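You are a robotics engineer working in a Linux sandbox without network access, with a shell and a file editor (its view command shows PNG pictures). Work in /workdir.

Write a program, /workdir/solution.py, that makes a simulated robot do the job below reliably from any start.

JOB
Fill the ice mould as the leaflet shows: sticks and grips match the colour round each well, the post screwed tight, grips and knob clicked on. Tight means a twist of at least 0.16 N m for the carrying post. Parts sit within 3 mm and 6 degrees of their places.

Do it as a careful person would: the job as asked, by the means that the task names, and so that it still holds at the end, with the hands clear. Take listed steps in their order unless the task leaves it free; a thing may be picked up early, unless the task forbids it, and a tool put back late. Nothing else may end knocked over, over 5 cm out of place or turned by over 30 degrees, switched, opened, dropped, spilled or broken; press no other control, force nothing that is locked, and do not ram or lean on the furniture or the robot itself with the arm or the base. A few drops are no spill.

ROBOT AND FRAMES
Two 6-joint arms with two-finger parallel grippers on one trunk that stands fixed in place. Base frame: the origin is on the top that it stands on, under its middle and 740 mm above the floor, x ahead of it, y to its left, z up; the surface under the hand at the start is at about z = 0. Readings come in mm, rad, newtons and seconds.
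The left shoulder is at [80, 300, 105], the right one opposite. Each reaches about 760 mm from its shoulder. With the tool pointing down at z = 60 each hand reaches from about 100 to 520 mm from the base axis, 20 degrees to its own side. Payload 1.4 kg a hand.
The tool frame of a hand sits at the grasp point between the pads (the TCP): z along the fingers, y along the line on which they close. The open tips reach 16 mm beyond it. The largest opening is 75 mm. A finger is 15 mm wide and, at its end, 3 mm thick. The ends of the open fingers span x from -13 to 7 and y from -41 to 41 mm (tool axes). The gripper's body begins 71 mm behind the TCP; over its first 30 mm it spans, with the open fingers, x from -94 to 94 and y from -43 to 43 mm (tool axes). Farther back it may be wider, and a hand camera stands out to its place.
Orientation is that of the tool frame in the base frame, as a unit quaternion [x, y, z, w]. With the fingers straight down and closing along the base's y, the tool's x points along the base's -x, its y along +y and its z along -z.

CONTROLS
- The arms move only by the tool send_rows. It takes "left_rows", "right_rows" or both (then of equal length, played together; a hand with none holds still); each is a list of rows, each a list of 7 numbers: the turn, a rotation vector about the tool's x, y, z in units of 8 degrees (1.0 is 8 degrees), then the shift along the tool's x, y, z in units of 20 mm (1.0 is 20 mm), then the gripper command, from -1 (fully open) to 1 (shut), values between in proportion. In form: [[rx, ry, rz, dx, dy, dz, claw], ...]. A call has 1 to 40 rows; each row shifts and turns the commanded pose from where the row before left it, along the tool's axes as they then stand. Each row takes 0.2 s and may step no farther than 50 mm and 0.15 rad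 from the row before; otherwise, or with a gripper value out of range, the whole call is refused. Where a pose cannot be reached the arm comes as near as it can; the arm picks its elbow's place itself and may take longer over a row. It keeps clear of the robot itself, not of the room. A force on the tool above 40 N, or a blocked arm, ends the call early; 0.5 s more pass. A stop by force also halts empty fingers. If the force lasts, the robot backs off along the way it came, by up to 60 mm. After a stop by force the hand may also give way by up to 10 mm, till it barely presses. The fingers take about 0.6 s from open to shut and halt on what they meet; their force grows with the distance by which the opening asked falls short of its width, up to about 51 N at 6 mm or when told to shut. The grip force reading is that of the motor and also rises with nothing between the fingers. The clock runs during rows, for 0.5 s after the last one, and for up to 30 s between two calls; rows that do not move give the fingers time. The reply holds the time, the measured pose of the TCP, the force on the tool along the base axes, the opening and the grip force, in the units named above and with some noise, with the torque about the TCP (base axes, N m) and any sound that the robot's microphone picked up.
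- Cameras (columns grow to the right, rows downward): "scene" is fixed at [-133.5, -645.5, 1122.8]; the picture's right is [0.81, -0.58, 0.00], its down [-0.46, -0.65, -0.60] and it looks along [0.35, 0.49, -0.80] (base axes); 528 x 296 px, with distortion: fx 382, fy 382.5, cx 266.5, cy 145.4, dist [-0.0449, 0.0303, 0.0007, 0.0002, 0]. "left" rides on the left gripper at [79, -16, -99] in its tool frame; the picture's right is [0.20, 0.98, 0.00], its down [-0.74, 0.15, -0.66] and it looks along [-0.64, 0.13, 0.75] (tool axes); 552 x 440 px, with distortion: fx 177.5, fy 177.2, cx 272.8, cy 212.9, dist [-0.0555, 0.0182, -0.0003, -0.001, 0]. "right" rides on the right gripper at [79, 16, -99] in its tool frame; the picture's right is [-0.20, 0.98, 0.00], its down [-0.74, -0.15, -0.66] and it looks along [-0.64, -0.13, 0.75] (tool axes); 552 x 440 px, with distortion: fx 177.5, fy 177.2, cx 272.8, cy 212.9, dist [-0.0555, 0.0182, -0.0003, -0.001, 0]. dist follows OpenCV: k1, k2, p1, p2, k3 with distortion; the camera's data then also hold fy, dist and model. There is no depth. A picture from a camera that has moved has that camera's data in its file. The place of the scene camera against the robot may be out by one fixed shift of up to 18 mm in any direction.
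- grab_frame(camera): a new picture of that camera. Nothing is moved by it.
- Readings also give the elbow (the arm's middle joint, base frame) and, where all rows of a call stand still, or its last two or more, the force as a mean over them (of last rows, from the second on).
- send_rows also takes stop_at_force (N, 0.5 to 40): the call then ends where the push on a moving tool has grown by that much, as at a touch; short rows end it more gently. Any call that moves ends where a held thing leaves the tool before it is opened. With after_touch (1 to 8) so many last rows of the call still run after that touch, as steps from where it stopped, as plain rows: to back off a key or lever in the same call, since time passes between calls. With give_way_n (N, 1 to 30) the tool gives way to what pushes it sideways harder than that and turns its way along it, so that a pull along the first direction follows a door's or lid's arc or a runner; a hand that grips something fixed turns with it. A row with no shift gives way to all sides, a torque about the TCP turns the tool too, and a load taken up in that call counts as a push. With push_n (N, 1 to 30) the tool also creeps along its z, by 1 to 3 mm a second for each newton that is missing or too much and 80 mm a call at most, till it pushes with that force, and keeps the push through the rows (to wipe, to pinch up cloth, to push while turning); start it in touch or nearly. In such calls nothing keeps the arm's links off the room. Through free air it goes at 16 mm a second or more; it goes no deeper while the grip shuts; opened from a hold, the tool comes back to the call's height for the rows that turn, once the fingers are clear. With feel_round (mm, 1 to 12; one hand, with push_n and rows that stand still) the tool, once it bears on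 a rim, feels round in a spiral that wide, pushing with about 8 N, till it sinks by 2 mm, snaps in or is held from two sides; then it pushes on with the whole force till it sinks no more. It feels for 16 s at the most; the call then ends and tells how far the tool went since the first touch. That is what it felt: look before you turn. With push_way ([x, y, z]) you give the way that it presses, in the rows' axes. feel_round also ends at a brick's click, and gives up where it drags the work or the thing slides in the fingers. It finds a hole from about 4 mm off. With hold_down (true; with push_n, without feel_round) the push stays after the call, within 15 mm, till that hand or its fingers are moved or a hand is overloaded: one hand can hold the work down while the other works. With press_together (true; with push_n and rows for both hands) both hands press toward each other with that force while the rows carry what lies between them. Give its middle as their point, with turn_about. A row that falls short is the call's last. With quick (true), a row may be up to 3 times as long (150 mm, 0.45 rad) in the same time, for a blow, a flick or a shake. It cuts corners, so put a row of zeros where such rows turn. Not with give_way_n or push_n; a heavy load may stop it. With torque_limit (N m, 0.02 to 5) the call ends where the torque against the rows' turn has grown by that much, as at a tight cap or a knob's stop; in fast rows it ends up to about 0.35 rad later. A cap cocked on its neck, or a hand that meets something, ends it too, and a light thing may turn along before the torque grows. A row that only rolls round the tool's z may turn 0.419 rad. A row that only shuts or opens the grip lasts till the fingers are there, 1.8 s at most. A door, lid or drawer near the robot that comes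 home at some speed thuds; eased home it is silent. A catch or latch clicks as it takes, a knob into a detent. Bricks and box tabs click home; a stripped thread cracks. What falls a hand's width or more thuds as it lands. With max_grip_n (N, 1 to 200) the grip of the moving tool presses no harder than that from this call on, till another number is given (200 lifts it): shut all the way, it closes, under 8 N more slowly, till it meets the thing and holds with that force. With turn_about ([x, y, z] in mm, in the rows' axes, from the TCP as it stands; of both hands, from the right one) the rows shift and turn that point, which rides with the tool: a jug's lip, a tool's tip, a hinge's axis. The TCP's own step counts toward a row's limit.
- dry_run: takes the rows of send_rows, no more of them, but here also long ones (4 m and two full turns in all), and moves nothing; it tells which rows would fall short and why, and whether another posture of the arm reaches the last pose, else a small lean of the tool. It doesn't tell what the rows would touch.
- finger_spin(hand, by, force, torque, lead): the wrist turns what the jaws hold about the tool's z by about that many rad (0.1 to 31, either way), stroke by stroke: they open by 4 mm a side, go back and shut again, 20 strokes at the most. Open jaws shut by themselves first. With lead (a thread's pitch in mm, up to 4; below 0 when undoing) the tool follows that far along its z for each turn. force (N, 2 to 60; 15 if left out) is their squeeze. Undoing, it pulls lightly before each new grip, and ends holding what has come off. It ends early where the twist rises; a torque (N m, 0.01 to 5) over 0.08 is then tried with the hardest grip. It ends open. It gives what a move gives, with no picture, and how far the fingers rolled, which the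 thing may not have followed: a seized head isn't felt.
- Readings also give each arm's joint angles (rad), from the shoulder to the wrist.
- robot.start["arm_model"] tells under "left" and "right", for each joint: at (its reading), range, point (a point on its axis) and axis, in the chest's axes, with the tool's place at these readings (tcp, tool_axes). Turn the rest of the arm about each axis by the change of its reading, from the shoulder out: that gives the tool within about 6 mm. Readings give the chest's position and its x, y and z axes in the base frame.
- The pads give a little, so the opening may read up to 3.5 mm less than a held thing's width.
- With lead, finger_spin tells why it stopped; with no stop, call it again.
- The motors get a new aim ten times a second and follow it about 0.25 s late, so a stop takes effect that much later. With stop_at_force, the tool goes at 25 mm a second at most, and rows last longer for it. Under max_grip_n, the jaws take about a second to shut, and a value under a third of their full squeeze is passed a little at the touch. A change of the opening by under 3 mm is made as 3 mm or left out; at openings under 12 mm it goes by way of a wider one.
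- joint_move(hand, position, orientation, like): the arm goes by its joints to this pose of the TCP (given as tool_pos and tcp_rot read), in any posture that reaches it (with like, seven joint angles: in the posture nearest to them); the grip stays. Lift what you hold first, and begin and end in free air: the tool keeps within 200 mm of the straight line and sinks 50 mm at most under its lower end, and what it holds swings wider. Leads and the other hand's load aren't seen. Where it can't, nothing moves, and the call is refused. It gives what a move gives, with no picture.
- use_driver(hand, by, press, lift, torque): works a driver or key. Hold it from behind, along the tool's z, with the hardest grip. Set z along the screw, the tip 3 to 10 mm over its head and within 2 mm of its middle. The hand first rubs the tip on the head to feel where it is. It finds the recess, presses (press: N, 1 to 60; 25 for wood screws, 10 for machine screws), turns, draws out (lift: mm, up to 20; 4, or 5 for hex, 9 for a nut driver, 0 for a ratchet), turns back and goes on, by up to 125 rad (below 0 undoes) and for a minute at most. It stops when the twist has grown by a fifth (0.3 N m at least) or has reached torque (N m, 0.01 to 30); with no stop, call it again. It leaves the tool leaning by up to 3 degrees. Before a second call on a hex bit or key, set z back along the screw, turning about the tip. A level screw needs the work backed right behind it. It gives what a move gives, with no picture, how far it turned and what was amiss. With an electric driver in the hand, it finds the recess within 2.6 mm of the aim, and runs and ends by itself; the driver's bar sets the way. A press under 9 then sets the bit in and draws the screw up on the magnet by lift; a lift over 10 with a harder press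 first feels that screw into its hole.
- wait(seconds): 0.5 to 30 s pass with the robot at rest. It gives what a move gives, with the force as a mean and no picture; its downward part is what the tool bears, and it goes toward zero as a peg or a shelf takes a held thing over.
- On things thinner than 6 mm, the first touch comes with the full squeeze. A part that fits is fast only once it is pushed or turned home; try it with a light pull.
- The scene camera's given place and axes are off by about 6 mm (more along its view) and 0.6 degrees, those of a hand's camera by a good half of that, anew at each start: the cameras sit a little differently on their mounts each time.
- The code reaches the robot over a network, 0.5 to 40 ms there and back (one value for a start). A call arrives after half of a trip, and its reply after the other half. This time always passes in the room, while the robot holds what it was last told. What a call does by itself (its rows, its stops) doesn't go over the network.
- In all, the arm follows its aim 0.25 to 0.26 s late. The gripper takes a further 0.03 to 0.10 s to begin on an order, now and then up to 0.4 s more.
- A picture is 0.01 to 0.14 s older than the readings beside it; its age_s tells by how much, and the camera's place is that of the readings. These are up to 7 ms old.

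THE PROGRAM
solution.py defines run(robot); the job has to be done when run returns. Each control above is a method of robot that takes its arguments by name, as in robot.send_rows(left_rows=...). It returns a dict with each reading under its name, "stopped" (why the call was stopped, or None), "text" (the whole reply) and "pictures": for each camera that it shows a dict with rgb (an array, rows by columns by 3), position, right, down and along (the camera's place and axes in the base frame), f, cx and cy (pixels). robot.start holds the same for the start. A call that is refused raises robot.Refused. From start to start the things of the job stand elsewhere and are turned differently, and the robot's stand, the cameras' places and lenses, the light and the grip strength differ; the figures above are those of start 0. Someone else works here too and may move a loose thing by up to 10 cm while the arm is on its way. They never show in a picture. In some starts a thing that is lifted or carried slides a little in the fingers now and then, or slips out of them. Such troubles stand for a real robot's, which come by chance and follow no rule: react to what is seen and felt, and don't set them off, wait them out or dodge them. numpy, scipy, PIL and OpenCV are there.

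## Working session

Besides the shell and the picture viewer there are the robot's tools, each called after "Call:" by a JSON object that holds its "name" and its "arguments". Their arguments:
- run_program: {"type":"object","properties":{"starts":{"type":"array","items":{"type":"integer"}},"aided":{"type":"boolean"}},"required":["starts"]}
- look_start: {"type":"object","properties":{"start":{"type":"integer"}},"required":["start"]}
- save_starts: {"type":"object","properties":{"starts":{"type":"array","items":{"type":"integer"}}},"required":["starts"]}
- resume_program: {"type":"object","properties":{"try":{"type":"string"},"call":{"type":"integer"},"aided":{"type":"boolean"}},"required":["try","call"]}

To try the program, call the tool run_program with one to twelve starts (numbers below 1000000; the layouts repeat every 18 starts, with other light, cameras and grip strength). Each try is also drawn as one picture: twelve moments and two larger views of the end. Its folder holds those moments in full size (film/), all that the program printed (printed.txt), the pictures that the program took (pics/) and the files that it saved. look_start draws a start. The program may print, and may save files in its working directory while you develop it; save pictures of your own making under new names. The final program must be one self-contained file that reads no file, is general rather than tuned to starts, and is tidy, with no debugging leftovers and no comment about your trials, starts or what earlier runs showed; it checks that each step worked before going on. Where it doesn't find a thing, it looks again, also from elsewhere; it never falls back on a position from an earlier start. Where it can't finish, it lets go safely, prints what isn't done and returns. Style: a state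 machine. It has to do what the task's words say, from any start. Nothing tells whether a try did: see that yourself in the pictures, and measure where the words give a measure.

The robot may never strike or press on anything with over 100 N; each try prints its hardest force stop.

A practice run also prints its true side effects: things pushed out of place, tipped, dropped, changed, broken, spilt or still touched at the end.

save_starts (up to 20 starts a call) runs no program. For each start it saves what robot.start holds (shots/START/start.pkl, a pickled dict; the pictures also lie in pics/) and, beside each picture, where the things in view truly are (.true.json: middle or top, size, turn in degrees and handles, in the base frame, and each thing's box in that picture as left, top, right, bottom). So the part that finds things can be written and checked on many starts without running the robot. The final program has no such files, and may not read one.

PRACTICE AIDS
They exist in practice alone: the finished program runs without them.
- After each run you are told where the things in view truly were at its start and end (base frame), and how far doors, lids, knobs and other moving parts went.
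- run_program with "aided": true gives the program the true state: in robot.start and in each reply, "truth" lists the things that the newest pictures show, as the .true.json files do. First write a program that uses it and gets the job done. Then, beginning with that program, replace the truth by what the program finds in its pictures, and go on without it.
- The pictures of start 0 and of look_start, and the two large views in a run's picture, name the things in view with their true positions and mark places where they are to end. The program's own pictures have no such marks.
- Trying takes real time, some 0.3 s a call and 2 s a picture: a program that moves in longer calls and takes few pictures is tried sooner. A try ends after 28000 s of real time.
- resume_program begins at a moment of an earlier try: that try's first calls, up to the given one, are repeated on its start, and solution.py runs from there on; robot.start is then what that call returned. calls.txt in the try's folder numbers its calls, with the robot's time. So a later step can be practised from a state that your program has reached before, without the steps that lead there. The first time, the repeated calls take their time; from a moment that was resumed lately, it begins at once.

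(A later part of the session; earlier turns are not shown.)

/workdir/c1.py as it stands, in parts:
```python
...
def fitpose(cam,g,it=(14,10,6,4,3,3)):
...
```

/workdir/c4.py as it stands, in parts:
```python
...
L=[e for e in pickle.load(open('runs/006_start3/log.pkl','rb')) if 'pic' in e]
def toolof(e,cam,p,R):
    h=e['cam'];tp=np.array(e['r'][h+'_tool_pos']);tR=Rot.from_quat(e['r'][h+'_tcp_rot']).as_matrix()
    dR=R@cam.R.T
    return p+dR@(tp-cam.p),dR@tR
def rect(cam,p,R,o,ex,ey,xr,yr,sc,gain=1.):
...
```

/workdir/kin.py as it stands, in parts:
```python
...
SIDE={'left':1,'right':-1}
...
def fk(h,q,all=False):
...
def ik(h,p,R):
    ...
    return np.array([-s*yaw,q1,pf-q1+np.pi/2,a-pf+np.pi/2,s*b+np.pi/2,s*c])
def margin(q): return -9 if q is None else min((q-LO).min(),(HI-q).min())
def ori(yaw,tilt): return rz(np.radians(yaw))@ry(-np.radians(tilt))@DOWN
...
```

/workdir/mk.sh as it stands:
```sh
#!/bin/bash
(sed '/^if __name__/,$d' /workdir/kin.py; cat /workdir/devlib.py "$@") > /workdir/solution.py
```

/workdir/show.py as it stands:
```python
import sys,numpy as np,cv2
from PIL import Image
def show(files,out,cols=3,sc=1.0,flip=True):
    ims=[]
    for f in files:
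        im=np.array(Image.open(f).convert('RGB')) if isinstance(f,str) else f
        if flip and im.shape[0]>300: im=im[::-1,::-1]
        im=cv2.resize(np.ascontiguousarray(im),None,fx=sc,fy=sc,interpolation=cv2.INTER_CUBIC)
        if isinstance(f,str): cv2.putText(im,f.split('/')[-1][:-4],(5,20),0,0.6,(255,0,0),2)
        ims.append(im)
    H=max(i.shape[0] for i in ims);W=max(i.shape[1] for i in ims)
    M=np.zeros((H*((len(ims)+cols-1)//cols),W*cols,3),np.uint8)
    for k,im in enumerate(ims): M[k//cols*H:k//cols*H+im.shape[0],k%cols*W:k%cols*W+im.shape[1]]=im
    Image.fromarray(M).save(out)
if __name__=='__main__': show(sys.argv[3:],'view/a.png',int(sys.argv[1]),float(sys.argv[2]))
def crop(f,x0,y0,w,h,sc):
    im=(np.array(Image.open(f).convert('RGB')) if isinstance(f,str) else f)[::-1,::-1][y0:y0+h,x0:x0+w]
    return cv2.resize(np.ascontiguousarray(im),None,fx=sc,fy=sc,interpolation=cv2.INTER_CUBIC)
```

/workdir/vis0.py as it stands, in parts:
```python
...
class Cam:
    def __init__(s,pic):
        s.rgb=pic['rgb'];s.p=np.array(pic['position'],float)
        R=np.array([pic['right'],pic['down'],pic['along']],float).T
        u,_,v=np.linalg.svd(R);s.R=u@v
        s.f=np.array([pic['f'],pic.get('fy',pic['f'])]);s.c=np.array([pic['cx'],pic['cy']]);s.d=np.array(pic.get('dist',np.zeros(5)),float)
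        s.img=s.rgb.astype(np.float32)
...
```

View /workdir/view/a.png

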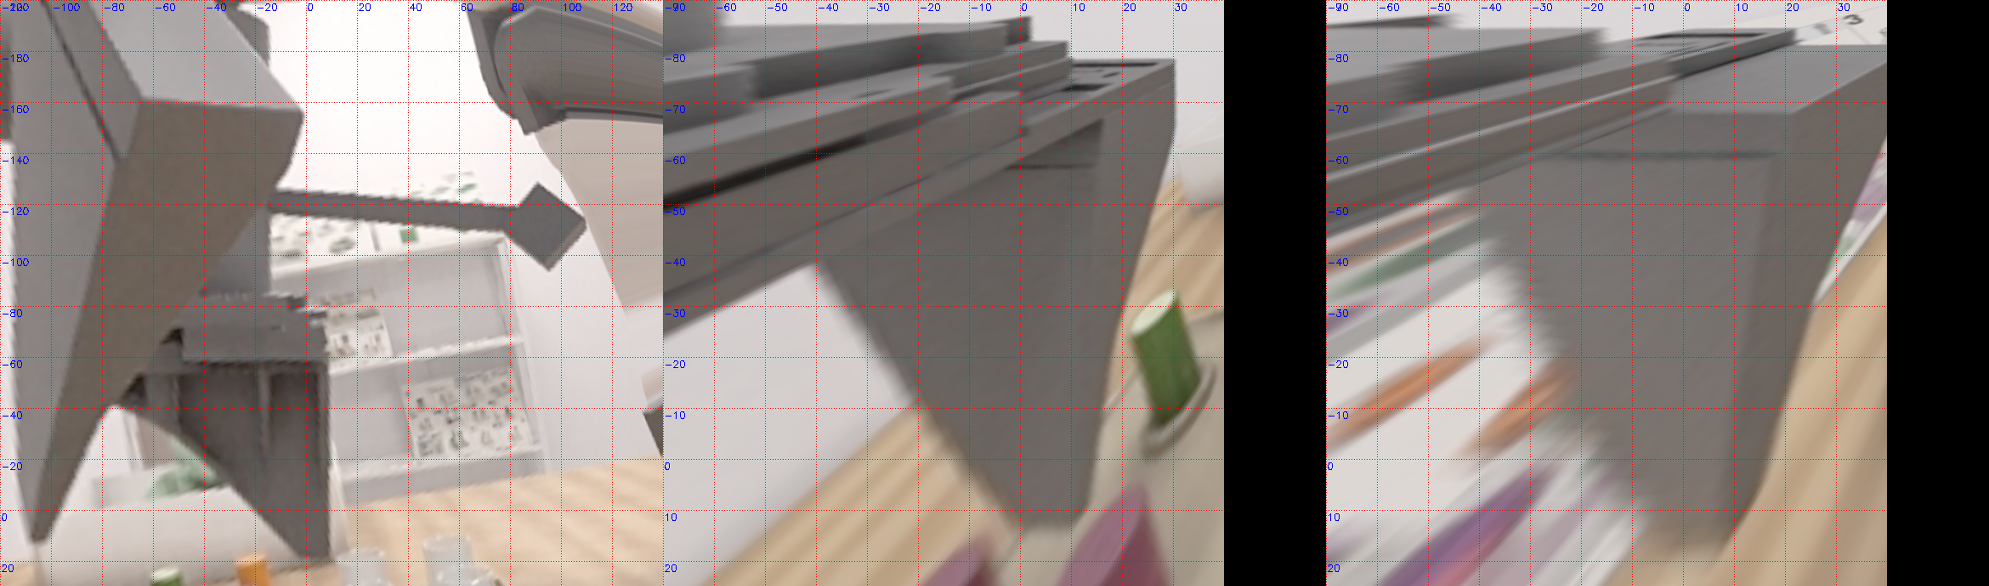

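```bash
cd /workdir; cat > c5.py <<'E'
from c4 import *
ims=[]
for i in (9,8,16):
    c0=Cam(L[i]['pic']);t0,R0=toolof(L[i],c0,c0.p,c0.R)
    ims.append(rect(c0,c0.p,c0.R,t0+R0[:,0]*7,-R0[:,1],R0[:,2],(-80,80),(-110,25),4,.5))
show(ims,'view/b.png',3,.85,False)
E
python3 c5.py; cd runs/006_start3/pics; python3 -c "
import sys;sys.path.insert(0,'/workdir')
from show import *
show([crop(f+'.png',0,170,552,270,1.5) for f in '026_left 028_left 030_left 033_left 043_right 045_right 048_right 052_right'.split()],'/workdir/view/a.png',2,1,False)"
```

```text
(no output)
```

View /workdir/view/b.png

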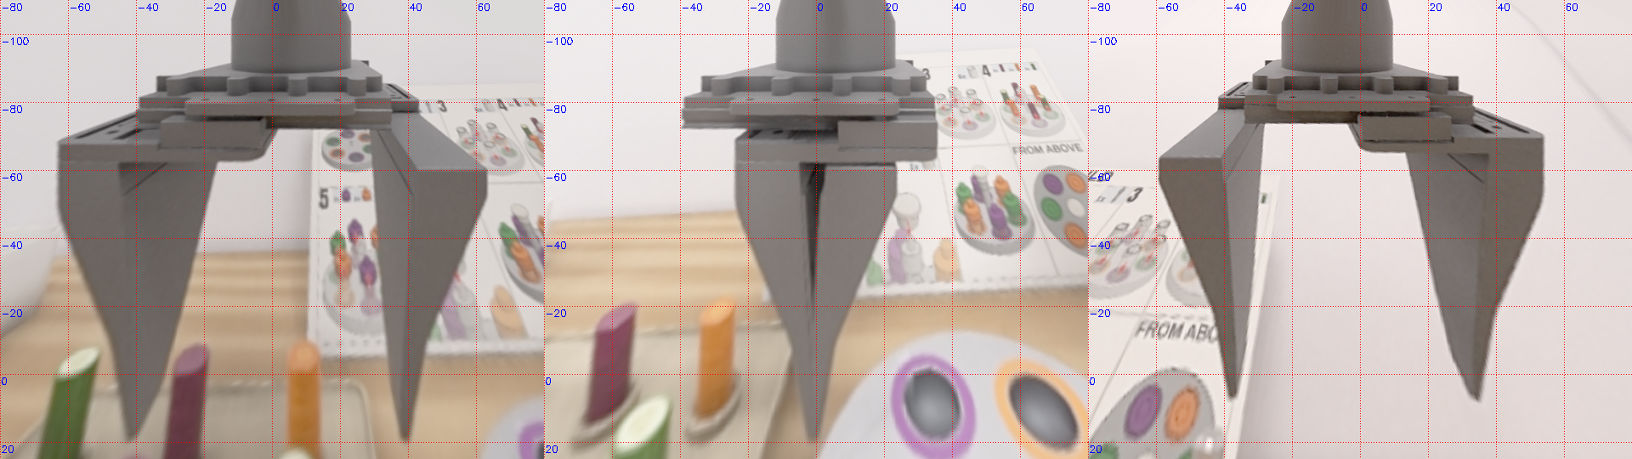

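View /workdir/view/a.png

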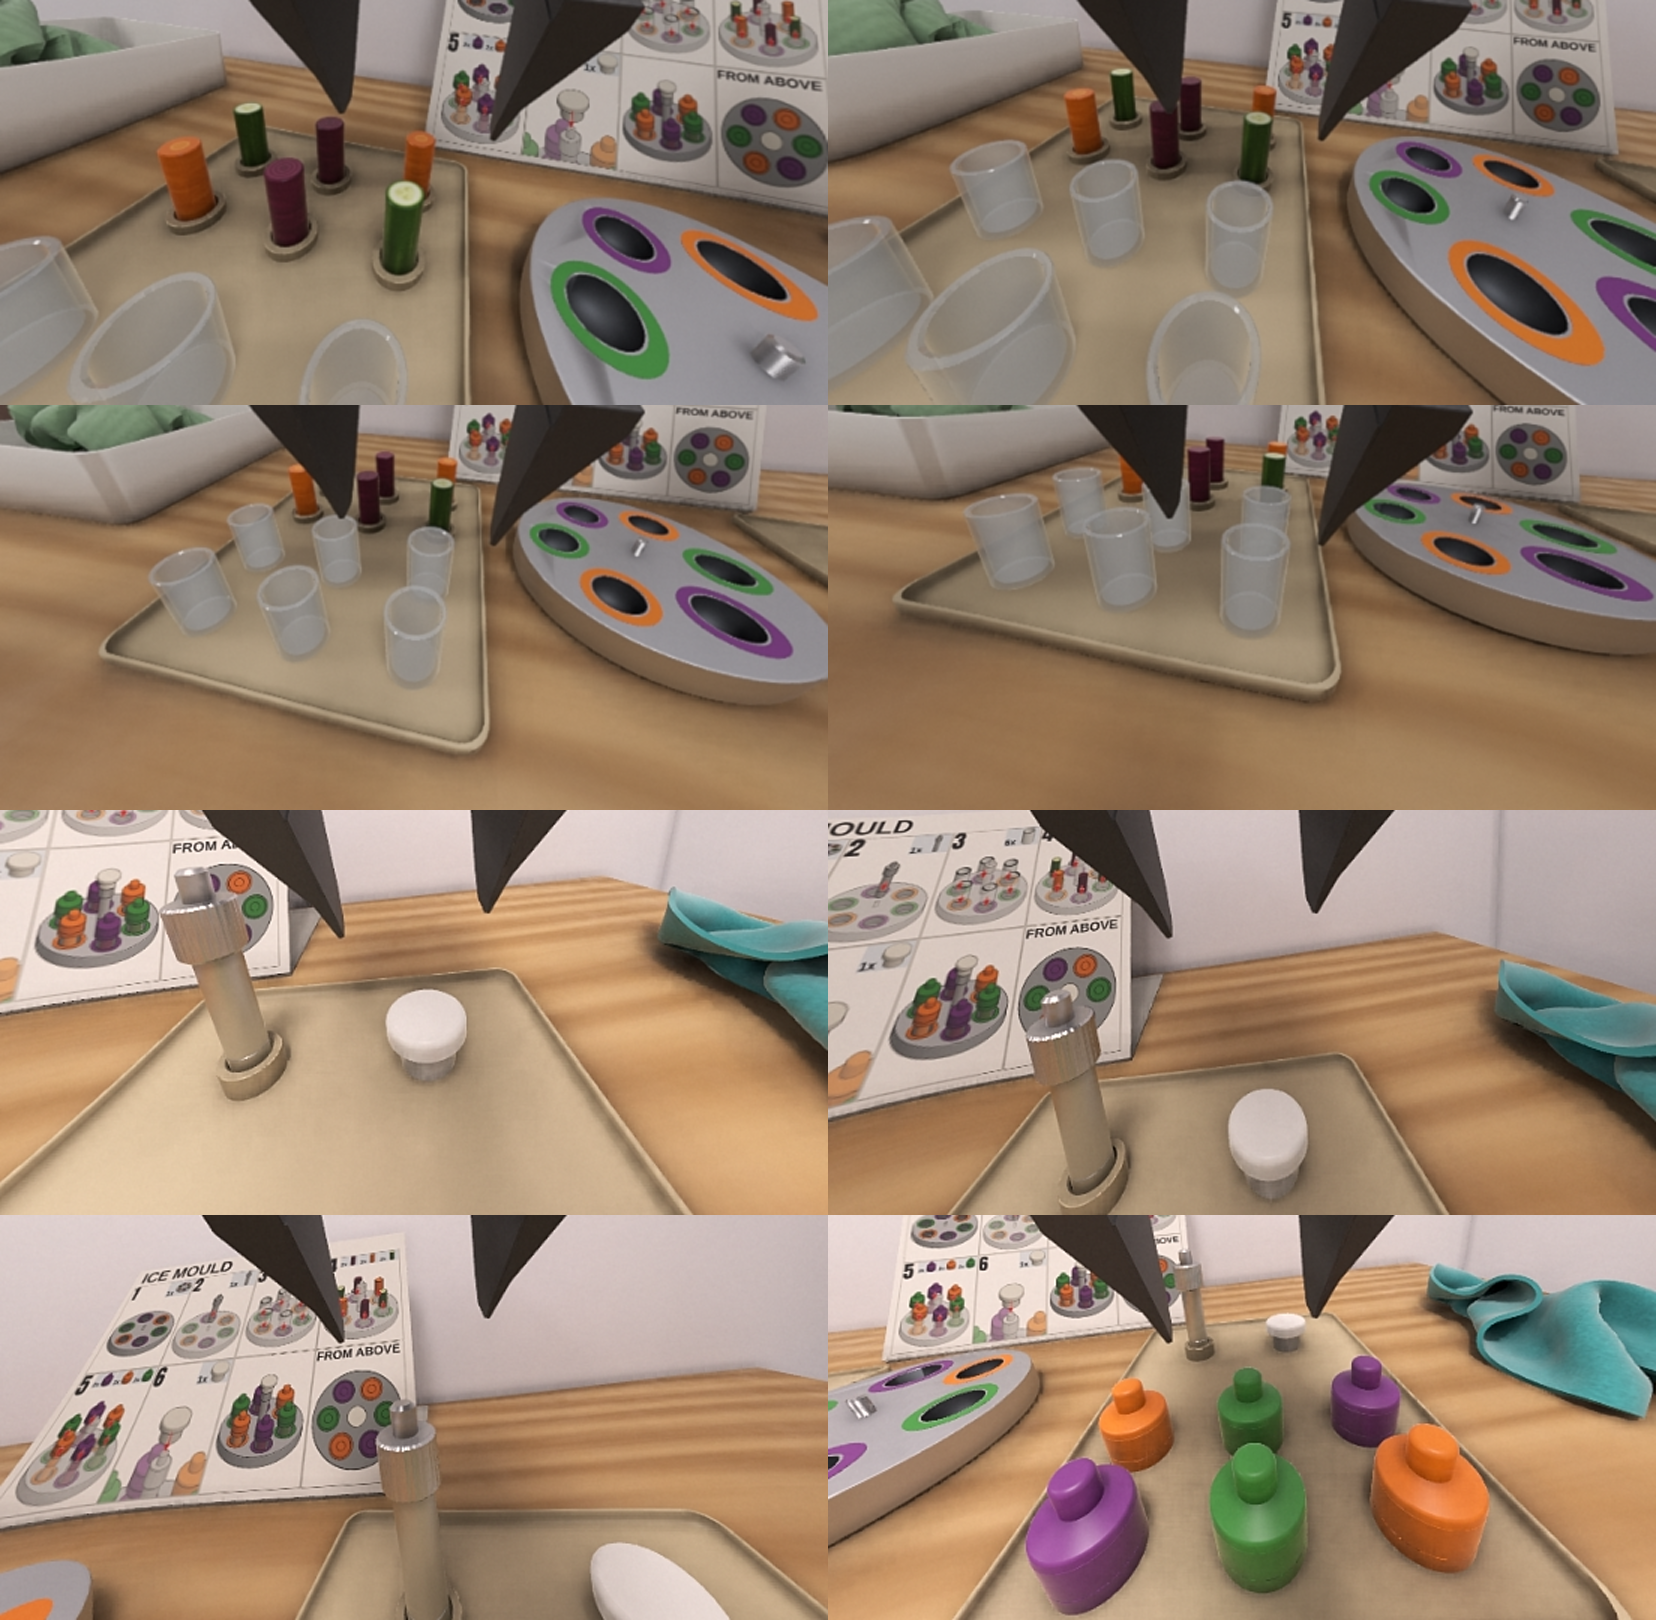

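```bash
cd /workdir
cat > c6.py <<'E'
from c4 import *
X={'right':np.array([22.05,-18.17,4.2,-25.46,32.21,-15.57,6.31,1.09,-2.12,8.85,1.14,-0.28,0,0,0,-0.82,0.27,-1.46,-7.21])}
def truecam(e):
    cam=Cam(e['pic']);h=e['cam']
    if h=='left':
        f=fitpose(cam,[65,25.7],(20,14,10,6,4,3,3));return cam,f[0],f[1]
    x=X[h];r=e['r'];q=ik(h,np.array(r[h+'_tool_pos']),Rot.from_quat(r[h+'_tcp_rot']).as_matrix());p,R=fk(h,q)
    mp=R.T@(cam.p-p);mR=R.T@cam.R;p,R=fk(h,q+x[:6]/1000)
    return cam,p+R@(mp+x[6:9]),R@Rot.from_rotvec(x[9:12]/1000).as_matrix()@mR
def side(i,o,zr,xr=(-30,30),sc=7):
    cam,p,R=truecam(L[i]);o=np.array(o,float);v=o-p;v[2]=0;print(i,np.linalg.norm(v),p[2]);v/=np.linalg.norm(v)
    return rect(cam,p,R,o,np.cross(v,[0,0,1]),np.array([0,0,-1.]),xr,zr,sc,1)
if __name__=='__main__':
    show([side(19,[438,-240,4],(-130,20)),side(18,[429,-335,4],(-70,30)),side(22,[314,-278,4],(-80,30)),side(13,[262,185,4],(-70,20))],'view/a.png',4,1,False)
E
python3 c6.py
```

```text
19 118.23965314651555 164.4686651993158
18 116.94239476518482 175.25517966836495
22 117.99109890055439 249.43805315018358
13 116.11203878487402 127.72405703152762
```

View /workdir/view/a.png

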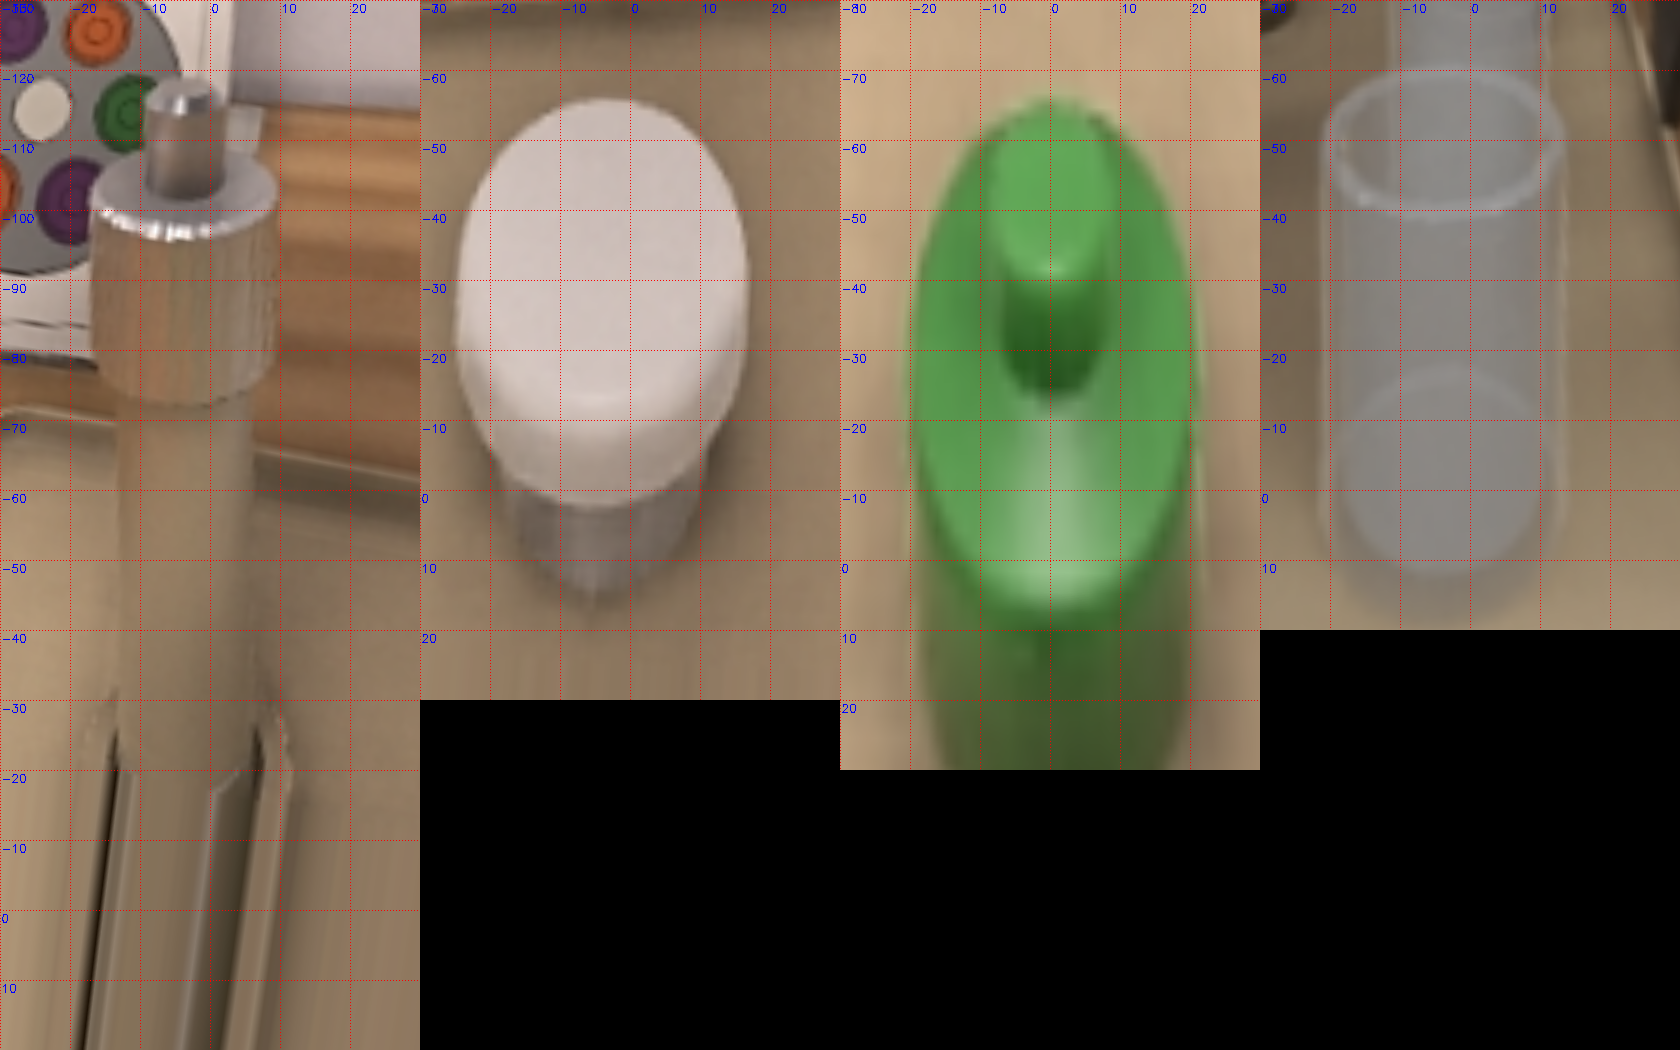

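```bash
cd /workdir
cat >> kin.py <<'E'
E
python3 - <<'E'
import re
s=open('/workdir/kin.py').read()
s=s.replace("def margin(q)","""def jac(h,q,pt=None):
    p,R=fk(h,q);J=np.zeros((6,6));loc=np.zeros(3) if pt is None else R.T@(pt-p)
    for i in range(6):
        dq=np.zeros(6);dq[i]=1e-5;p2,R2=fk(h,q+dq)
        J[:3,i]=(p2+R2@loc-p-R@loc)/1e-5;J[3:,i]=Rot.from_matrix(R2@R.T).as_rotvec()/1e-5
    return J
def margin(q)""")
open('/workdir/kin.py','w').write(s)
E
python3 -c "
import pickle,numpy as np
from kin import *
np.set_printoptions(precision=3,suppress=True,linewidth=200)
L=pickle.load(open('runs/005_start3/log.pkl','rb'))+pickle.load(open('runs/006_start3/log.pkl','rb'))
for h in SIDE:
  E=[];T=[];D=[]
  for e in L:
    if e['tag']=='q' and e['h']==h:
        r=e['r'];qm=np.delete(r[h+'_joint angles'],2);J=jac(h,qm)
        D.append(qm-ik(h,np.array(r[h+'_tool_pos']),Rot.from_quat(r[h+'_tcp_rot']).as_matrix()))
        T.append(J[:3].T@r[h+'_contact_force']/1000+J[3:].T@r[h+'_torque']);E.append(qm-e['qc'])
  E=np.array(E);T=np.array(T);print('q vs ik',np.mean(D,0)*1000,np.std(D,0)*1000)
  for i in range(6):
    c=np.polyfit(E[:,i],T[:,i],1);print(h,i,c,np.std(T[:,i]-np.polyval(c,E[:,i])))
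"
```

```text
q vs ik [-0.026  0.021  0.048  0.035 -0.185  0.176] [0.702 1.127 1.623 1.358 1.075 0.855]
left 0 [32.232  0.067] 0.23914505788946047
left 1 [-34.961   0.359] 0.6486978316404467
left 2 [107.962  -0.02 ] 1.2024189337790507
left 3 [-59.178   0.377] 1.3765950274684962
left 4 [-2.977 -0.017] 0.13742336060800914
left 5 [ 6.734 -0.012] 0.11304257669661168
q vs ik [-0.105  0.602 -0.561  0.517 -0.185 -0.053] [0.782 0.94  1.342 1.344 1.219 1.014]
right 0 [45.476  0.073] 0.42346494933242523
right 1 [-31.691   0.404] 0.7418650134029515
right 2 [99.458 -0.266] 1.1551629549793596
right 3 [-12.344   0.189] 1.8372287426876055
right 4 [-2.129  0.001] 0.18987201028855083
right 5 [9.164 0.061] 0.14472531865590058
```

```bash
cd /workdir; python3 -c "
import pickle,numpy as np
from kin import *
np.set_printoptions(precision=3,suppress=True,linewidth=200)
L=pickle.load(open('runs/005_start3/log.pkl','rb'))+pickle.load(open('runs/006_start3/log.pkl','rb'))
for mode in ('pinv','inv','3'):
  A=[];b=[];A2=[];b2=[]
  for e in L:
    if e['tag']=='q':
        h=e['h'];r=e['r'];qm=np.delete(r[h+'_joint angles'],2);J=jac(h,qm);J[:3]/=1000
        err=qm-e['qc']
        M=np.linalg.pinv(J[:3].T) if mode=='pinv' else np.linalg.inv(J.T)[:3] if mode=='inv' else np.c_[np.linalg.inv(J[:3,:3].T),np.zeros((3,3))]
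        A.append(np.c_[M*err,M[:,1:4]]);b.append(r[h+'_contact_force'])
        M=np.linalg.pinv(J[3:].T) if mode=='pinv' else np.linalg.inv(J.T)[3:]
        A2.append(np.c_[M*err,M[:,1:4]]);b2.append(r[h+'_torque'])
  for A,b in ((A,b),(A2,b2)):
    A=np.vstack(A);b=np.concatenate(b);x=np.linalg.lstsq(A,b,rcond=None)[0];print(mode,x,np.std(A@x-b),np.std(b))
"
```

```text
pinv [ 40.237  24.45  187.012   7.241 -25.311 -36.84    1.53   -2.116   2.013] 2.5130624257358583 4.895066102215753
pinv [ 6.117e-01  2.330e+00  4.700e+00  1.765e+01  6.599e+00  1.086e+01 -2.666e+08  2.416e+09 -2.149e+09] 0.03220466827511513 0.09695359316907785
inv [26.853 53.951 14.564 12.711 16.277  2.918 -0.25  -0.09  -0.209] 1.9279949934829579 4.895066102215753
inv [-3.932  1.093 -1.161  3.878  3.192  5.151  0.003  0.017  0.007] 0.035326116543103435 0.09695359316907785
3 [37.427 -7.258 77.859 -0.     0.     0.     0.251  0.096  0.   ] 3.0514816400736153 4.895066102215753
3 [-3.932  1.093 -1.161  3.878  3.192  5.151  0.003  0.017  0.007] 0.035326116543103435 0.09695359316907785
```

```bash
cd /workdir; python3 -c "
import pickle,numpy as np
from kin import *
from scipy.optimize import least_squares
np.set_printoptions(precision=3,suppress=True,linewidth=200)
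L=pickle.load(open('runs/005_start3/log.pkl','rb'))+pickle.load(open('runs/006_start3/log.pkl','rb'))
D=[]
for e in L:
    if e['tag']=='q':
        h=e['h'];r=e['r'];qm=np.delete(r[h+'_joint angles'],2);J=jac(h,qm);J[:3]/=1000
        D.append((J,qm-e['qc'],np.r_[r[h+'_contact_force'],r[h+'_torque']]))
def res(x):
    o=[]
    for J,err,w in D:
        tau=x[:6]*err+np.r_[0,x[8:11],0,0]
        W=np.diag(np.exp(np.r_[x[11],x[11],x[11],0,0,0]))
        lam=np.diag(np.exp(np.r_[[x[6]]*3,[x[7]]*3]))
        p=np.linalg.solve(J@W@J.T+lam,J@W@tau)
        o.append((p-w)/np.r_[[.5]*3,[.02]*3])
    return np.concatenate(o)
r=least_squares(res,[80,80,80,10,10,10,-6,-2,0,0,0,0]);print(r.x,r.fun.reshape(-1,6).std(0))
"
```

```text
[ 41.801  22.945 192.265  76.003  56.895  80.815  -2.368   2.292   0.06   -0.122  -0.318   1.004] [6.196 5.18  3.916 2.125 2.266 1.9  ]
```

```bash
cd /workdir; mkdir -p src; cat > src/a_geom.py <<'E'
"""Fills the ice mould in the leaflet's order: post, tubes, sticks, grips, knob."""
import cv2
import numpy as np
from scipy.optimize import least_squares
from scipy.spatial.transform import Rotation

# ---------------------------------------------------------------- geometry (mm, rad)

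UP = np.array([0.0, 0.0, 1.0])
FINGERS_DOWN = np.diag([-1.0, 1.0, -1.0])
SIDE = {"left": 1, "right": -1}

UPPER_ARM, FOREARM, FOREARM_RISE, WRIST_DROP = 264.0, np.hypot(245, 60), np.arctan2(60, 245), 74.0
WRIST_TO_TCP = np.array([44.0, 0.0, 166.3])
JOINT_MIN = np.array([-2.583, -1.536, 0.33, -1.536, 0.035, -2.059])
JOINT_MAX = np.array([3.019, 2.059, 3.054, 1.536, 3.107, 2.059])


def rot_x(a):
    c, s = np.cos(a), np.sin(a)
    return np.array([[1, 0, 0], [0, c, -s], [0, s, c]])


def rot_y(a):
    c, s = np.cos(a), np.sin(a)
    return np.array([[c, 0, s], [0, 1, 0], [-s, 0, c]])


def rot_z(a):
    c, s = np.cos(a), np.sin(a)
    return np.array([[c, -s, 0], [s, c, 0], [0, 0, 1]])


def rot(vector):
    return cv2.Rodrigues(np.asarray(vector, float))[0]


def rotvec(matrix):
    return Rotation.from_matrix(matrix).as_rotvec()


def norm(v):
    return np.linalg.norm(v, axis=-1)


def unit(v):
    return v / (norm(v)[..., None] + 1e-12)


def wrap(angle, period=2 * np.pi):
    return (angle + period / 2) % period - period / 2


def level(angle):
    """Horizontal unit vector(s) with this heading."""
    return np.stack([np.cos(angle), np.sin(angle), np.zeros_like(angle)], -1)


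def attitude(heading, lean):
    """Tool orientation: jaws level, fingers leaning from straight down toward the heading."""
    return rot_z(heading) @ rot_y(-lean) @ FINGERS_DOWN


class Pose:
    def __init__(self, p, R):
        self.p, self.R = np.array(p, float), R

    def __matmul__(self, other):
        return Pose(self.p + self.R @ other.p, self.R @ other.R)

    def __call__(self, points):
        return np.asarray(points, float) @ self.R.T + self.p

    def inverse(self):
        return Pose(-self.R.T @ self.p, self.R.T)

    def shifted(self, by):
        return Pose(self.p + by, self.R)

    def turned(self, vector, about):
        R = rot(vector)
        return Pose(about + R @ (self.p - about), R @ self.R)

    def toward(self, other, share):
        return Pose(self.p + share * (other.p - self.p), rot(share * rotvec(other.R @ self.R.T)) @ self.R)


def chain(side, q):
    """The tool's pose, and a point on and the direction of each joint's axis."""
    s = SIDE[side]
    base = np.array([60.0, 300.0 * s, 105.0])
    R0 = rot_z(-s * q[0])
    shoulder = base + 20 * R0[:, 0]
    R = R0 @ rot_y(q[1])
    elbow = shoulder + UPPER_ARM * R[:, 2]
    R = R @ rot_y(q[2] - np.pi / 2)
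    pitch = elbow + R @ [245.0, 0.0, 60.0]
    R3 = R @ rot_y(q[3] - np.pi / 2)
    wrist = pitch - WRIST_DROP * R3[:, 2]
    R4 = R3 @ rot_x(s * (q[4] - np.pi / 2))
    R = R4 @ rot_z(s * q[5]) @ FINGERS_DOWN
    points = np.array([base, shoulder, elbow, pitch, wrist, wrist])
    axes = np.array([-s * UP, R0[:, 1], R0[:, 1], R0[:, 1], s * R3[:, 0], s * R4[:, 2]])
    return Pose(wrist + R @ WRIST_TO_TCP, R), points, axes


def forward(side, q):
    return chain(side, q)[0]


def jacobian(side, q, point):
    _, points, axes = chain(side, q)
    return np.vstack([np.cross(axes, point - points).T, axes.T])


def inverse(side, pose):
    """Joint angles (elbow up) for a tool pose, or None beyond the arm's length."""
    s = SIDE[side]
    wrist = pose.p - pose.R @ WRIST_TO_TCP - [60.0, 300.0 * s, 105.0]
    swing = np.arctan2(wrist[1], wrist[0])
    M = rot_z(-swing) @ pose.R @ FINGERS_DOWN
    pitch = np.arctan2(M[0, 2], M[2, 2])
    x = np.hypot(wrist[0], wrist[1]) - 20 + WRIST_DROP * np.sin(pitch)
    z = wrist[2] + WRIST_DROP * np.cos(pitch)
    span = np.hypot(x, z)
    if not 30 < span < UPPER_ARM + FOREARM:
        return None
    upper = np.arctan2(z, x) + np.arccos((UPPER_ARM ** 2 + span ** 2 - FOREARM ** 2) / (2 * UPPER_ARM * span))
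    fore = FOREARM_RISE - np.arctan2(z - UPPER_ARM * np.sin(upper), x - UPPER_ARM * np.cos(upper))
    return np.array([-s * swing, np.pi / 2 - upper, fore + upper, pitch - fore + np.pi / 2,
                     np.pi / 2 - s * np.arcsin(M[1, 2]), s * np.arctan2(M[1, 0], M[1, 1])])


def joint_room(q):
    return -1.0 if q is None else min((q - JOINT_MIN).min(), (JOINT_MAX - q).min())


class Trouble(Exception):
    """A step can't go on as planned."""

E
cat > src/b_vision.py <<'E'

# ---------------------------------------------------------------- pictures

BLOCK_RADIUS, BLOCK_TOP, WELL_CIRCLE, RING_RADIUS, TRAY_TOP = 100.0, 30.0, 65.0, 25.6, 4.0


class View:
    """A picture, its lens, and the best known pose of its camera."""

    def __init__(self, picture):
        self.rgb = picture["rgb"].astype(np.float32)
        self.focal = np.array([picture["f"], picture.get("fy", picture["f"])])
        self.centre = np.array([picture["cx"], picture["cy"]])
        self.dist = np.array(picture.get("dist", np.zeros(5)), float)
        u, _, v = np.linalg.svd(np.array([picture["right"], picture["down"], picture["along"]], float).T)
        self.pose = Pose(picture["position"], u @ v)
        self.free = np.ones(self.rgb.shape[:2], np.float32)
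        self.free[:4] = self.free[-4:] = self.free[:, :4] = self.free[:, -4:] = 0

    def pixels(self, points, pose=None):
        pose = pose or self.pose
        local = (np.asarray(points, float) - pose.p) @ pose.R
        depth = np.maximum(local[..., 2], 1e-3)
        x, y = np.clip(local[..., 0] / depth, -9, 9), np.clip(local[..., 1] / depth, -9, 9)
        k1, k2, p1, p2, k3 = self.dist
        r2 = np.minimum(x * x + y * y, 5.0)
        gain = 1 + r2 * (k1 + r2 * (k2 + r2 * k3))
        return np.stack([x * gain + 2 * p1 * x * y + p2 * (r2 + 2 * x * x),
                         y * gain + p1 * (r2 + 2 * y * y) + 2 * p2 * x * y], -1) * self.focal + self.centre

    def sample(self, image, pixels):
        flat = pixels.reshape(-1, 2).astype(np.float32)
        count = len(flat)
        flat = np.vstack([flat, np.zeros((1024 - count % 1024, 2), np.float32)]).reshape(-1, 1024, 2)
        values = cv2.remap(image, flat, None, cv2.INTER_LINEAR, borderMode=cv2.BORDER_REPLICATE)
        return values.reshape(-1, *image.shape[2:])[:count].reshape(pixels.shape[:-1] + image.shape[2:])

    def sees(self, pixels):
        return self.sample(self.free, pixels) > 0.99

    def across(self, points, tangents, outward, pose=None):
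        """Pixels of points on a curve, and the curve's outward normals in the picture."""
        at = self.pixels(points, pose)
        along = self.pixels(points + 0.1 * tangents, pose) - at
        normals = unit(np.stack([along[..., 1], -along[..., 0]], -1))
        sign = ((self.pixels(points + 0.1 * outward, pose) - at) * normals).sum(-1)
        return at, normals * np.where(sign < 0, -1.0, 1.0)[..., None]

    def profiles(self, image, at, normals, reach):
        """Offsets along the normals, and the image's step (inside less outside) at each of them."""
        offsets = np.arange(-reach - 1, reach + 1.01, 0.25)
        values = self.sample(image, at[:, None] + offsets[:, None] * normals[:, None])
        return offsets[4:-4], values[:, :-8] - values[:, 8:]

    def saturation(self):
        return 1 - (self.rgb.min(2) + 12) / (self.rgb.max(2) + 12)


def peaks(offsets, strength, preference=1.0):
    """Place (finer than a pixel) and height of the best peak in each row."""
    best = (strength * preference).argmax(1)
    rows = np.arange(len(best))
    for _ in range(4):
        near = np.clip(best[:, None] + [0, -1, 1], 0, len(offsets) - 1)
        best = near[rows, strength[rows[:, None], near].argmax(1)]
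    height = strength[rows, best]
    window = np.pad(strength, ((0, 0), (5, 5)))[rows[:, None], best[:, None] + np.arange(11)]
    weight = np.maximum(window - 0.6 * height[:, None], 0)
    place = offsets[best] + 0.25 * (weight @ np.arange(-5, 6)) / (weight.sum(1) + 1e-9)
    return place, np.where((best > 0) & (best < len(offsets) - 1), height, 0.0)


def robust_step(slopes, errors, weights, prior_root, prior_errors, scale):
    """One outlier-proof least-squares step with a Gaussian prior; also gives the information matrix."""
    step = np.zeros(slopes.shape[1])
    for _ in range(6):
        w = weights / (1 + ((errors - slopes @ step) / scale) ** 2) ** 2
        information = slopes.T @ (slopes * w[:, None]) + prior_root.T @ prior_root
        step = np.linalg.solve(information, slopes.T @ (w * errors) + prior_root.T @ prior_root @ prior_errors)
    return step, information


class Block:
    def __init__(self, x, y, turn):
        self.centre, self.turn = np.array([x, y, BLOCK_TOP]), turn

    def well(self, k):
        return self.centre + WELL_CIRCLE * level(self.turn + np.asarray(k) * np.pi / 3)

    def frame(self):
        return Pose(self.centre, rot_z(self.turn))


def search_block(view):
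    """Best place in the picture for six coloured rings on a grey top, and how well they stand out."""
    cell, origin = 2.0, np.array([60.0, -420.0])
    x, y = np.meshgrid(origin[0] + cell * np.arange(280), origin[1] + cell * np.arange(420), indexing="ij")
    at = view.pixels(np.stack([x, y, np.full_like(x, BLOCK_TOP)], -1))
    seen = view.sees(at).astype(np.float32)
    saturation = view.sample(view.saturation(), at)
    coloured = np.clip((saturation - 0.2) / 0.15, 0, 1) * seen
    grey = (1 - coloured) * seen * (view.sample(view.rgb.max(2), at) > 70)
    radius = cell * np.hypot(*np.mgrid[-18:19, -18:19])

    def share(image, inner, outer):
        kernel = ((radius > inner) & (radius < outer)).astype(np.float32)
        return cv2.filter2D(image.astype(np.float32), -1, kernel / kernel.sum())

    ring = np.sqrt(np.maximum(share(coloured, 18.5, 25) * share(grey, 27, 34), 0))
    ring = cv2.blur(cv2.dilate(ring, np.ones((3, 3))), (3, 3))
    padded, best = np.pad(ring, 40), (0.0, None)
    for turn in np.radians(np.arange(0, 60, 2.0)):
        shifts = np.round(Block(0, 0, turn).well(np.arange(6))[:, :2] / cell).astype(int) + 40
        score = sum(padded[i:i + 280, j:j + 420] for i, j in shifts) / 6
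        if score.max() > best[0]:
            best = (score.max(), Block(*(origin + cell * np.array(np.unravel_index(score.argmax(), score.shape))), turn))
    return best


def fit_rings(view, block, solids=(), shift=6.0, tilt=0.02, reaches=(7, 4, 2.5, 2)):
    """The camera's pose against the block from the rings' outer edges; None if they don't fit."""
    outward = np.tile(level(np.arange(60) * np.pi / 30), (6, 1))
    points = np.repeat(block.well(np.arange(6)), 60, 0) + RING_RADIUS * outward
    tangents = np.cross(UP, outward)
    chroma = view.rgb.max(2) - view.rgb.min(2)
    prior = np.diag([1 / shift, 1 / shift, 1 / shift, 1 / tilt, 1 / tilt, 1 / max(tilt, shift / 150), 1 / 0.15])
    total, pose = np.zeros(7), view.pose
    for reach in reaches:
        at, normals = view.across(points, tangents, outward, pose)
        open_ = view.sees(at - 2 * normals) & view.sees(at + 2 * normals) & ~hidden(pose.p, points, solids, 2.0)
        if open_.sum() < 30:
            return None
        at, normals, used = at[open_], normals[open_], points[open_]
        errors, height = peaks(*view.profiles(chroma, at, normals, reach))
        errors -= total[6]
        found = height > 10
        moves = [pose.shifted(0.01 * e) for e in np.eye(3)] + [pose.turned(1e-4 * e, block.centre) for e in np.eye(3)]
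        slopes = np.stack([((view.pixels(used, moved) - at) * normals).sum(1) / size
                           for moved, size in zip(moves, [0.01] * 3 + [1e-4] * 3)] + [np.ones(len(at))], 1)
        step, information = robust_step(slopes, errors, found / 0.3 ** 2, prior, -total, max(reach / 2.5, 0.7))
        total += step
        pose = view.pose.turned(total[3:6], block.centre).shifted(total[:3])
    agree = found & (abs(errors - slopes @ step) < 0.6)
    if agree.sum() < 30 or agree.mean() < 0.55:
        return None
    return pose, np.linalg.inv(information)[:6, :6], agree.mean()


def hidden(eye, points, solids, margin=0.0):
    """Which points lie behind one of the solids."""
    covered = np.zeros(len(points), bool)
    for solid in solids:
        covered |= solid.blocks(eye, points, margin)
    return covered

E
cat > src/c_arm.py <<'E'

# ---------------------------------------------------------------- arms

FULL_GAP = 75.0
FRICTION = np.array([0.007, 0.027, 0.022, 0.025, 0.020, 0.015])


class Arm:
    """One arm. Poses are true ones: the motors' readings corrected by a calibration."""

    def __init__(self, robot, side):
        self.robot, self.side = robot, side
        self.offsets, self.mount_error = np.zeros(6), np.zeros(6)
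        self.lag = {1: FRICTION.copy(), -1: FRICTION.copy()}
        self.opening = FULL_GAP
        self.read(robot.start)
        self.command = forward(side, self.q)
        self.nominal_mount = self.command.inverse() @ View(robot.start["pictures"][side]).pose

    def read(self, reply):
        side = self.side
        q = np.delete(np.array(reply[side + "_joint angles"], float), 2)
        tool = forward(side, q).p
        slopes = jacobian(side, q, tool)[:3]
        self.q = q + slopes.T @ np.linalg.solve(slopes @ slopes.T + 200 ** 2 * np.eye(3), reply[side + "_tool_pos"] - tool)
        self.gap = reply[side + "_finger_gap"]
        self.force = np.array(reply[side + "_contact_force"], float)
        self.reply = reply

    def pose(self, q=None):
        return forward(self.side, (self.q if q is None else q) + self.offsets)

    def joints(self, pose):
        q = inverse(self.side, pose)
        return None if q is None else q - self.offsets

    def mount(self):
        return Pose(self.nominal_mount.p + self.mount_error[:3], rot(self.mount_error[3:]) @ self.nominal_mount.R)

    def look(self):
        view = View(self.robot.grab_frame(camera=self.side)["pictures"][self.side])
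        q = inverse(self.side, view.pose @ self.nominal_mount.inverse())
        self.q = view.q = self.q if q is None else q
        view.pose = self.pose() @ self.mount()
        view.gap = self.gap
        return view

    def send(self, commands, **options):
        """Plays joint commands, one a row."""
        rows, pose, q = [], self.command, inverse(self.side, self.command)
        claw = float(1 - 2 * self.opening / FULL_GAP)
        for goal in commands:
            goal = np.clip(goal, JOINT_MIN - [0, 0, 0.06, 0, 0, 0], JOINT_MAX - 0.003)
            whole = pose.inverse() @ forward(self.side, goal)
            pieces = int(max(norm(whole.p) / 46, norm(rotvec(whole.R)) / 0.14)) + 1
            for piece in range(1, pieces + 1):
                after = forward(self.side, q + (goal - q) * piece / pieces)
                step = pose.inverse() @ after
                rows.append([*(np.degrees(rotvec(step.R)) / 8).tolist(), *(step.p / 20).tolist(), claw])
                pose = after
            q = goal
        for first in range(0, len(rows), 40):
            self.read(self.robot.send_rows(**{self.side + "_rows": rows[first:first + 40]}, **options))
        self.command = pose

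    def leads(self, path):
        """How far each command has to lead its joint along a path, to get over the friction."""
        path = np.vstack([self.q, path])
        ways = np.zeros((len(path) - 1, 6), int)
        for j in range(6):
            at, way = path[0, j], 0
            for k in range(1, len(path)):
                ahead = path[k:, j] - at
                far = np.flatnonzero(abs(ahead) > 0.002)
                if len(far) and ahead[0] * ahead[far[0]] >= 0:
                    way = int(np.sign(ahead[far[0]]))
                if way * ahead[0] > 0:
                    at = path[k, j]
                ways[k - 1, j] = way
        centre = (self.lag[1] - self.lag[-1]) / 2
        return np.where(ways > 0, self.lag[1], np.where(ways < 0, -self.lag[-1], centre)), ways

    def follow(self, path, learn=True, **options):
        """Moves through joint positions, one a row, and rests there."""
        path, start = np.array(path), self.q
        leads, ways = self.leads(path)
        commands = path + leads
        self.send([*commands, commands[-1]], **options)
        if learn:
            trail = np.vstack([start, path])
            for j, way in enumerate(ways[-1]):
                turned = np.flatnonzero(ways[:, j] != way)
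                run = abs(trail[-1, j] - trail[turned[-1] + 1 if len(turned) else 0, j])
                if way and run > 0.012:
                    lag = self.lag[way][j] + 0.5 * way * (path[-1, j] - self.q[j])
                    self.lag[way][j] = np.clip(lag, FRICTION[j] - 0.02, FRICTION[j] + 0.02)

    def trace(self, poses, speed=32.0, finish=3.0):
        """Joint positions along straight lines through the poses, easing off at both ends."""
        poses = [self.pose(), *poses]
        lengths = [max(norm(b.p - a.p), 280 * norm(rotvec(b.R @ a.R.T)), 1e-3) for a, b in zip(poses, poses[1:])]
        marks = np.r_[0, np.cumsum(lengths)]
        left, size, stops = marks[-1], finish, []
        while left > 0.3 * size or not stops:
            stops.append(left)
            left -= size
            size = min(speed, size * 1.6, max(0.6 * left, min(speed, 12.0)))
        path = []
        for stop in stops[::-1]:
            k = min(np.searchsorted(marks, stop) - 1, len(lengths) - 1)
            q = self.joints(poses[k].toward(poses[k + 1], (stop - marks[k]) / lengths[k]))
            if joint_room(q) < -0.01:
                raise Trouble("a pose is out of the %s arm's reach" % self.side)
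            path.append(q)
        return path

    def move(self, *poses, speed=32.0, **options):
        self.follow(self.trace(poses, speed), **options)

    def jaws(self, opening, **options):
        self.opening = opening
        self.send([inverse(self.side, self.command)], **options)

E
cat > src/z_dev.py <<'E'

# ---- dev only
import pickle as _pickle, time as _time
np.set_printoptions(precision=2,suppress=True,linewidth=200)
class _Rec:
    def __init__(s,robot):
        s._r=robot;s.start=robot.start;s.Refused=robot.Refused;s.f=open('rec.pkl','wb');s.n=0;_pickle.dump(('start',{},robot.start),s.f);s.truth=robot.start.get('truth')
    def note(s,tag,**kw): _pickle.dump(('note',tag,kw),s.f);s.f.flush()
    def __getattr__(s,name):
        fn=getattr(s._r,name)
        def call(**kw):
            r=fn(**kw);s.n+=1;_pickle.dump((name,kw,r),s.f);s.f.flush()
            if r.get('truth'): s.truth=r['truth']
            ex=[l for l in r.get('text','').split('\n') if l and not l.startswith(('left_','right_','chest','time','taken')) and 'joints allow' not in l]
            if ex or r.get('stopped'): print('   #%d %s:'%(s.n,name),r.get('stopped'),ex)
            return r
        return call
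_run=run
def run(robot):
    t=_time.time();rec=_Rec(robot)
    try: _run(rec)
    finally: print('real %.0f s, cpu %.0f s, %d calls'%(_time.time()-t,_time.process_time(),rec.n))
E
cat > e4.py <<'E'
def run(robot):
    rad=np.radians
    A={h:Arm(robot,h) for h in SIDE}
    for h,a in A.items(): a.move(Pose([360,300*SIDE[h],190],attitude(0,rad(25))))
    rng=np.random.default_rng(1)
    for h,a in A.items():
        s=SIDE[h]
        b=np.array([t['centre'] for t in robot.truth if 'block' in t['name']][0]);b[2]=0
        n=0
        while n<22:
            p=b+rng.uniform([-110,-110,75],[60,110,190])
            base=np.arctan2(p[1]-300*s,p[0]-60)
            T=Pose(p,attitude(base+rad(rng.uniform(-45,45)),rad(rng.uniform(5,35))))
            q=a.joints(T);c=T@a.mount();v=unit(b-c.p)@c.R
            if joint_room(q)<0.08 or c.p[2]<135 or chain(h,q)[1][4][0]>b[0]+120 or v[2]<.8 or v[1]>-.15 or abs(p[1]-b[1])>100: continue
            up=T.shifted([0,0,25])
            try: path=a.trace([up,T] if n%2 else [T])
            except Trouble: continue
            n+=1
            a.follow(path);e=a.pose()
            print(h,T.p,e.p-T.p,(a.q-path[-1])*1000,len(path))
            v=a.look();robot.note('view',h=h,q=a.q,qc=inverse(h,a.command),path=path)
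            b=np.array([t['centre'] for t in robot.truth if 'block' in t['name']][0]);b[2]=0
        print(a.lag[1]*1000,a.lag[-1]*1000)
        a.move(Pose(a.pose().p+[0,0,30],attitude(-s*.5,rad(35))),Pose([360,300*s,190],attitude(0,rad(25))))
E
cat > mk.sh <<'E'
#!/bin/bash
# mk.sh eN.py : library + experiment + dev recorder ; mk.sh dev : whole program + recorder ; mk.sh final
cd /workdir
cat src/[a-s]_*.py > lib.py
case "$1" in
 final) cat lib.py src/t_task.py > solution.py;;
 dev) cat lib.py src/t_task.py src/z_dev.py > solution.py;;
 *) cat lib.py "$@" src/z_dev.py > solution.py;;
esac
python3 -m py_compile solution.py
E
./mk.sh e4.py
```

```text
(no output)
```

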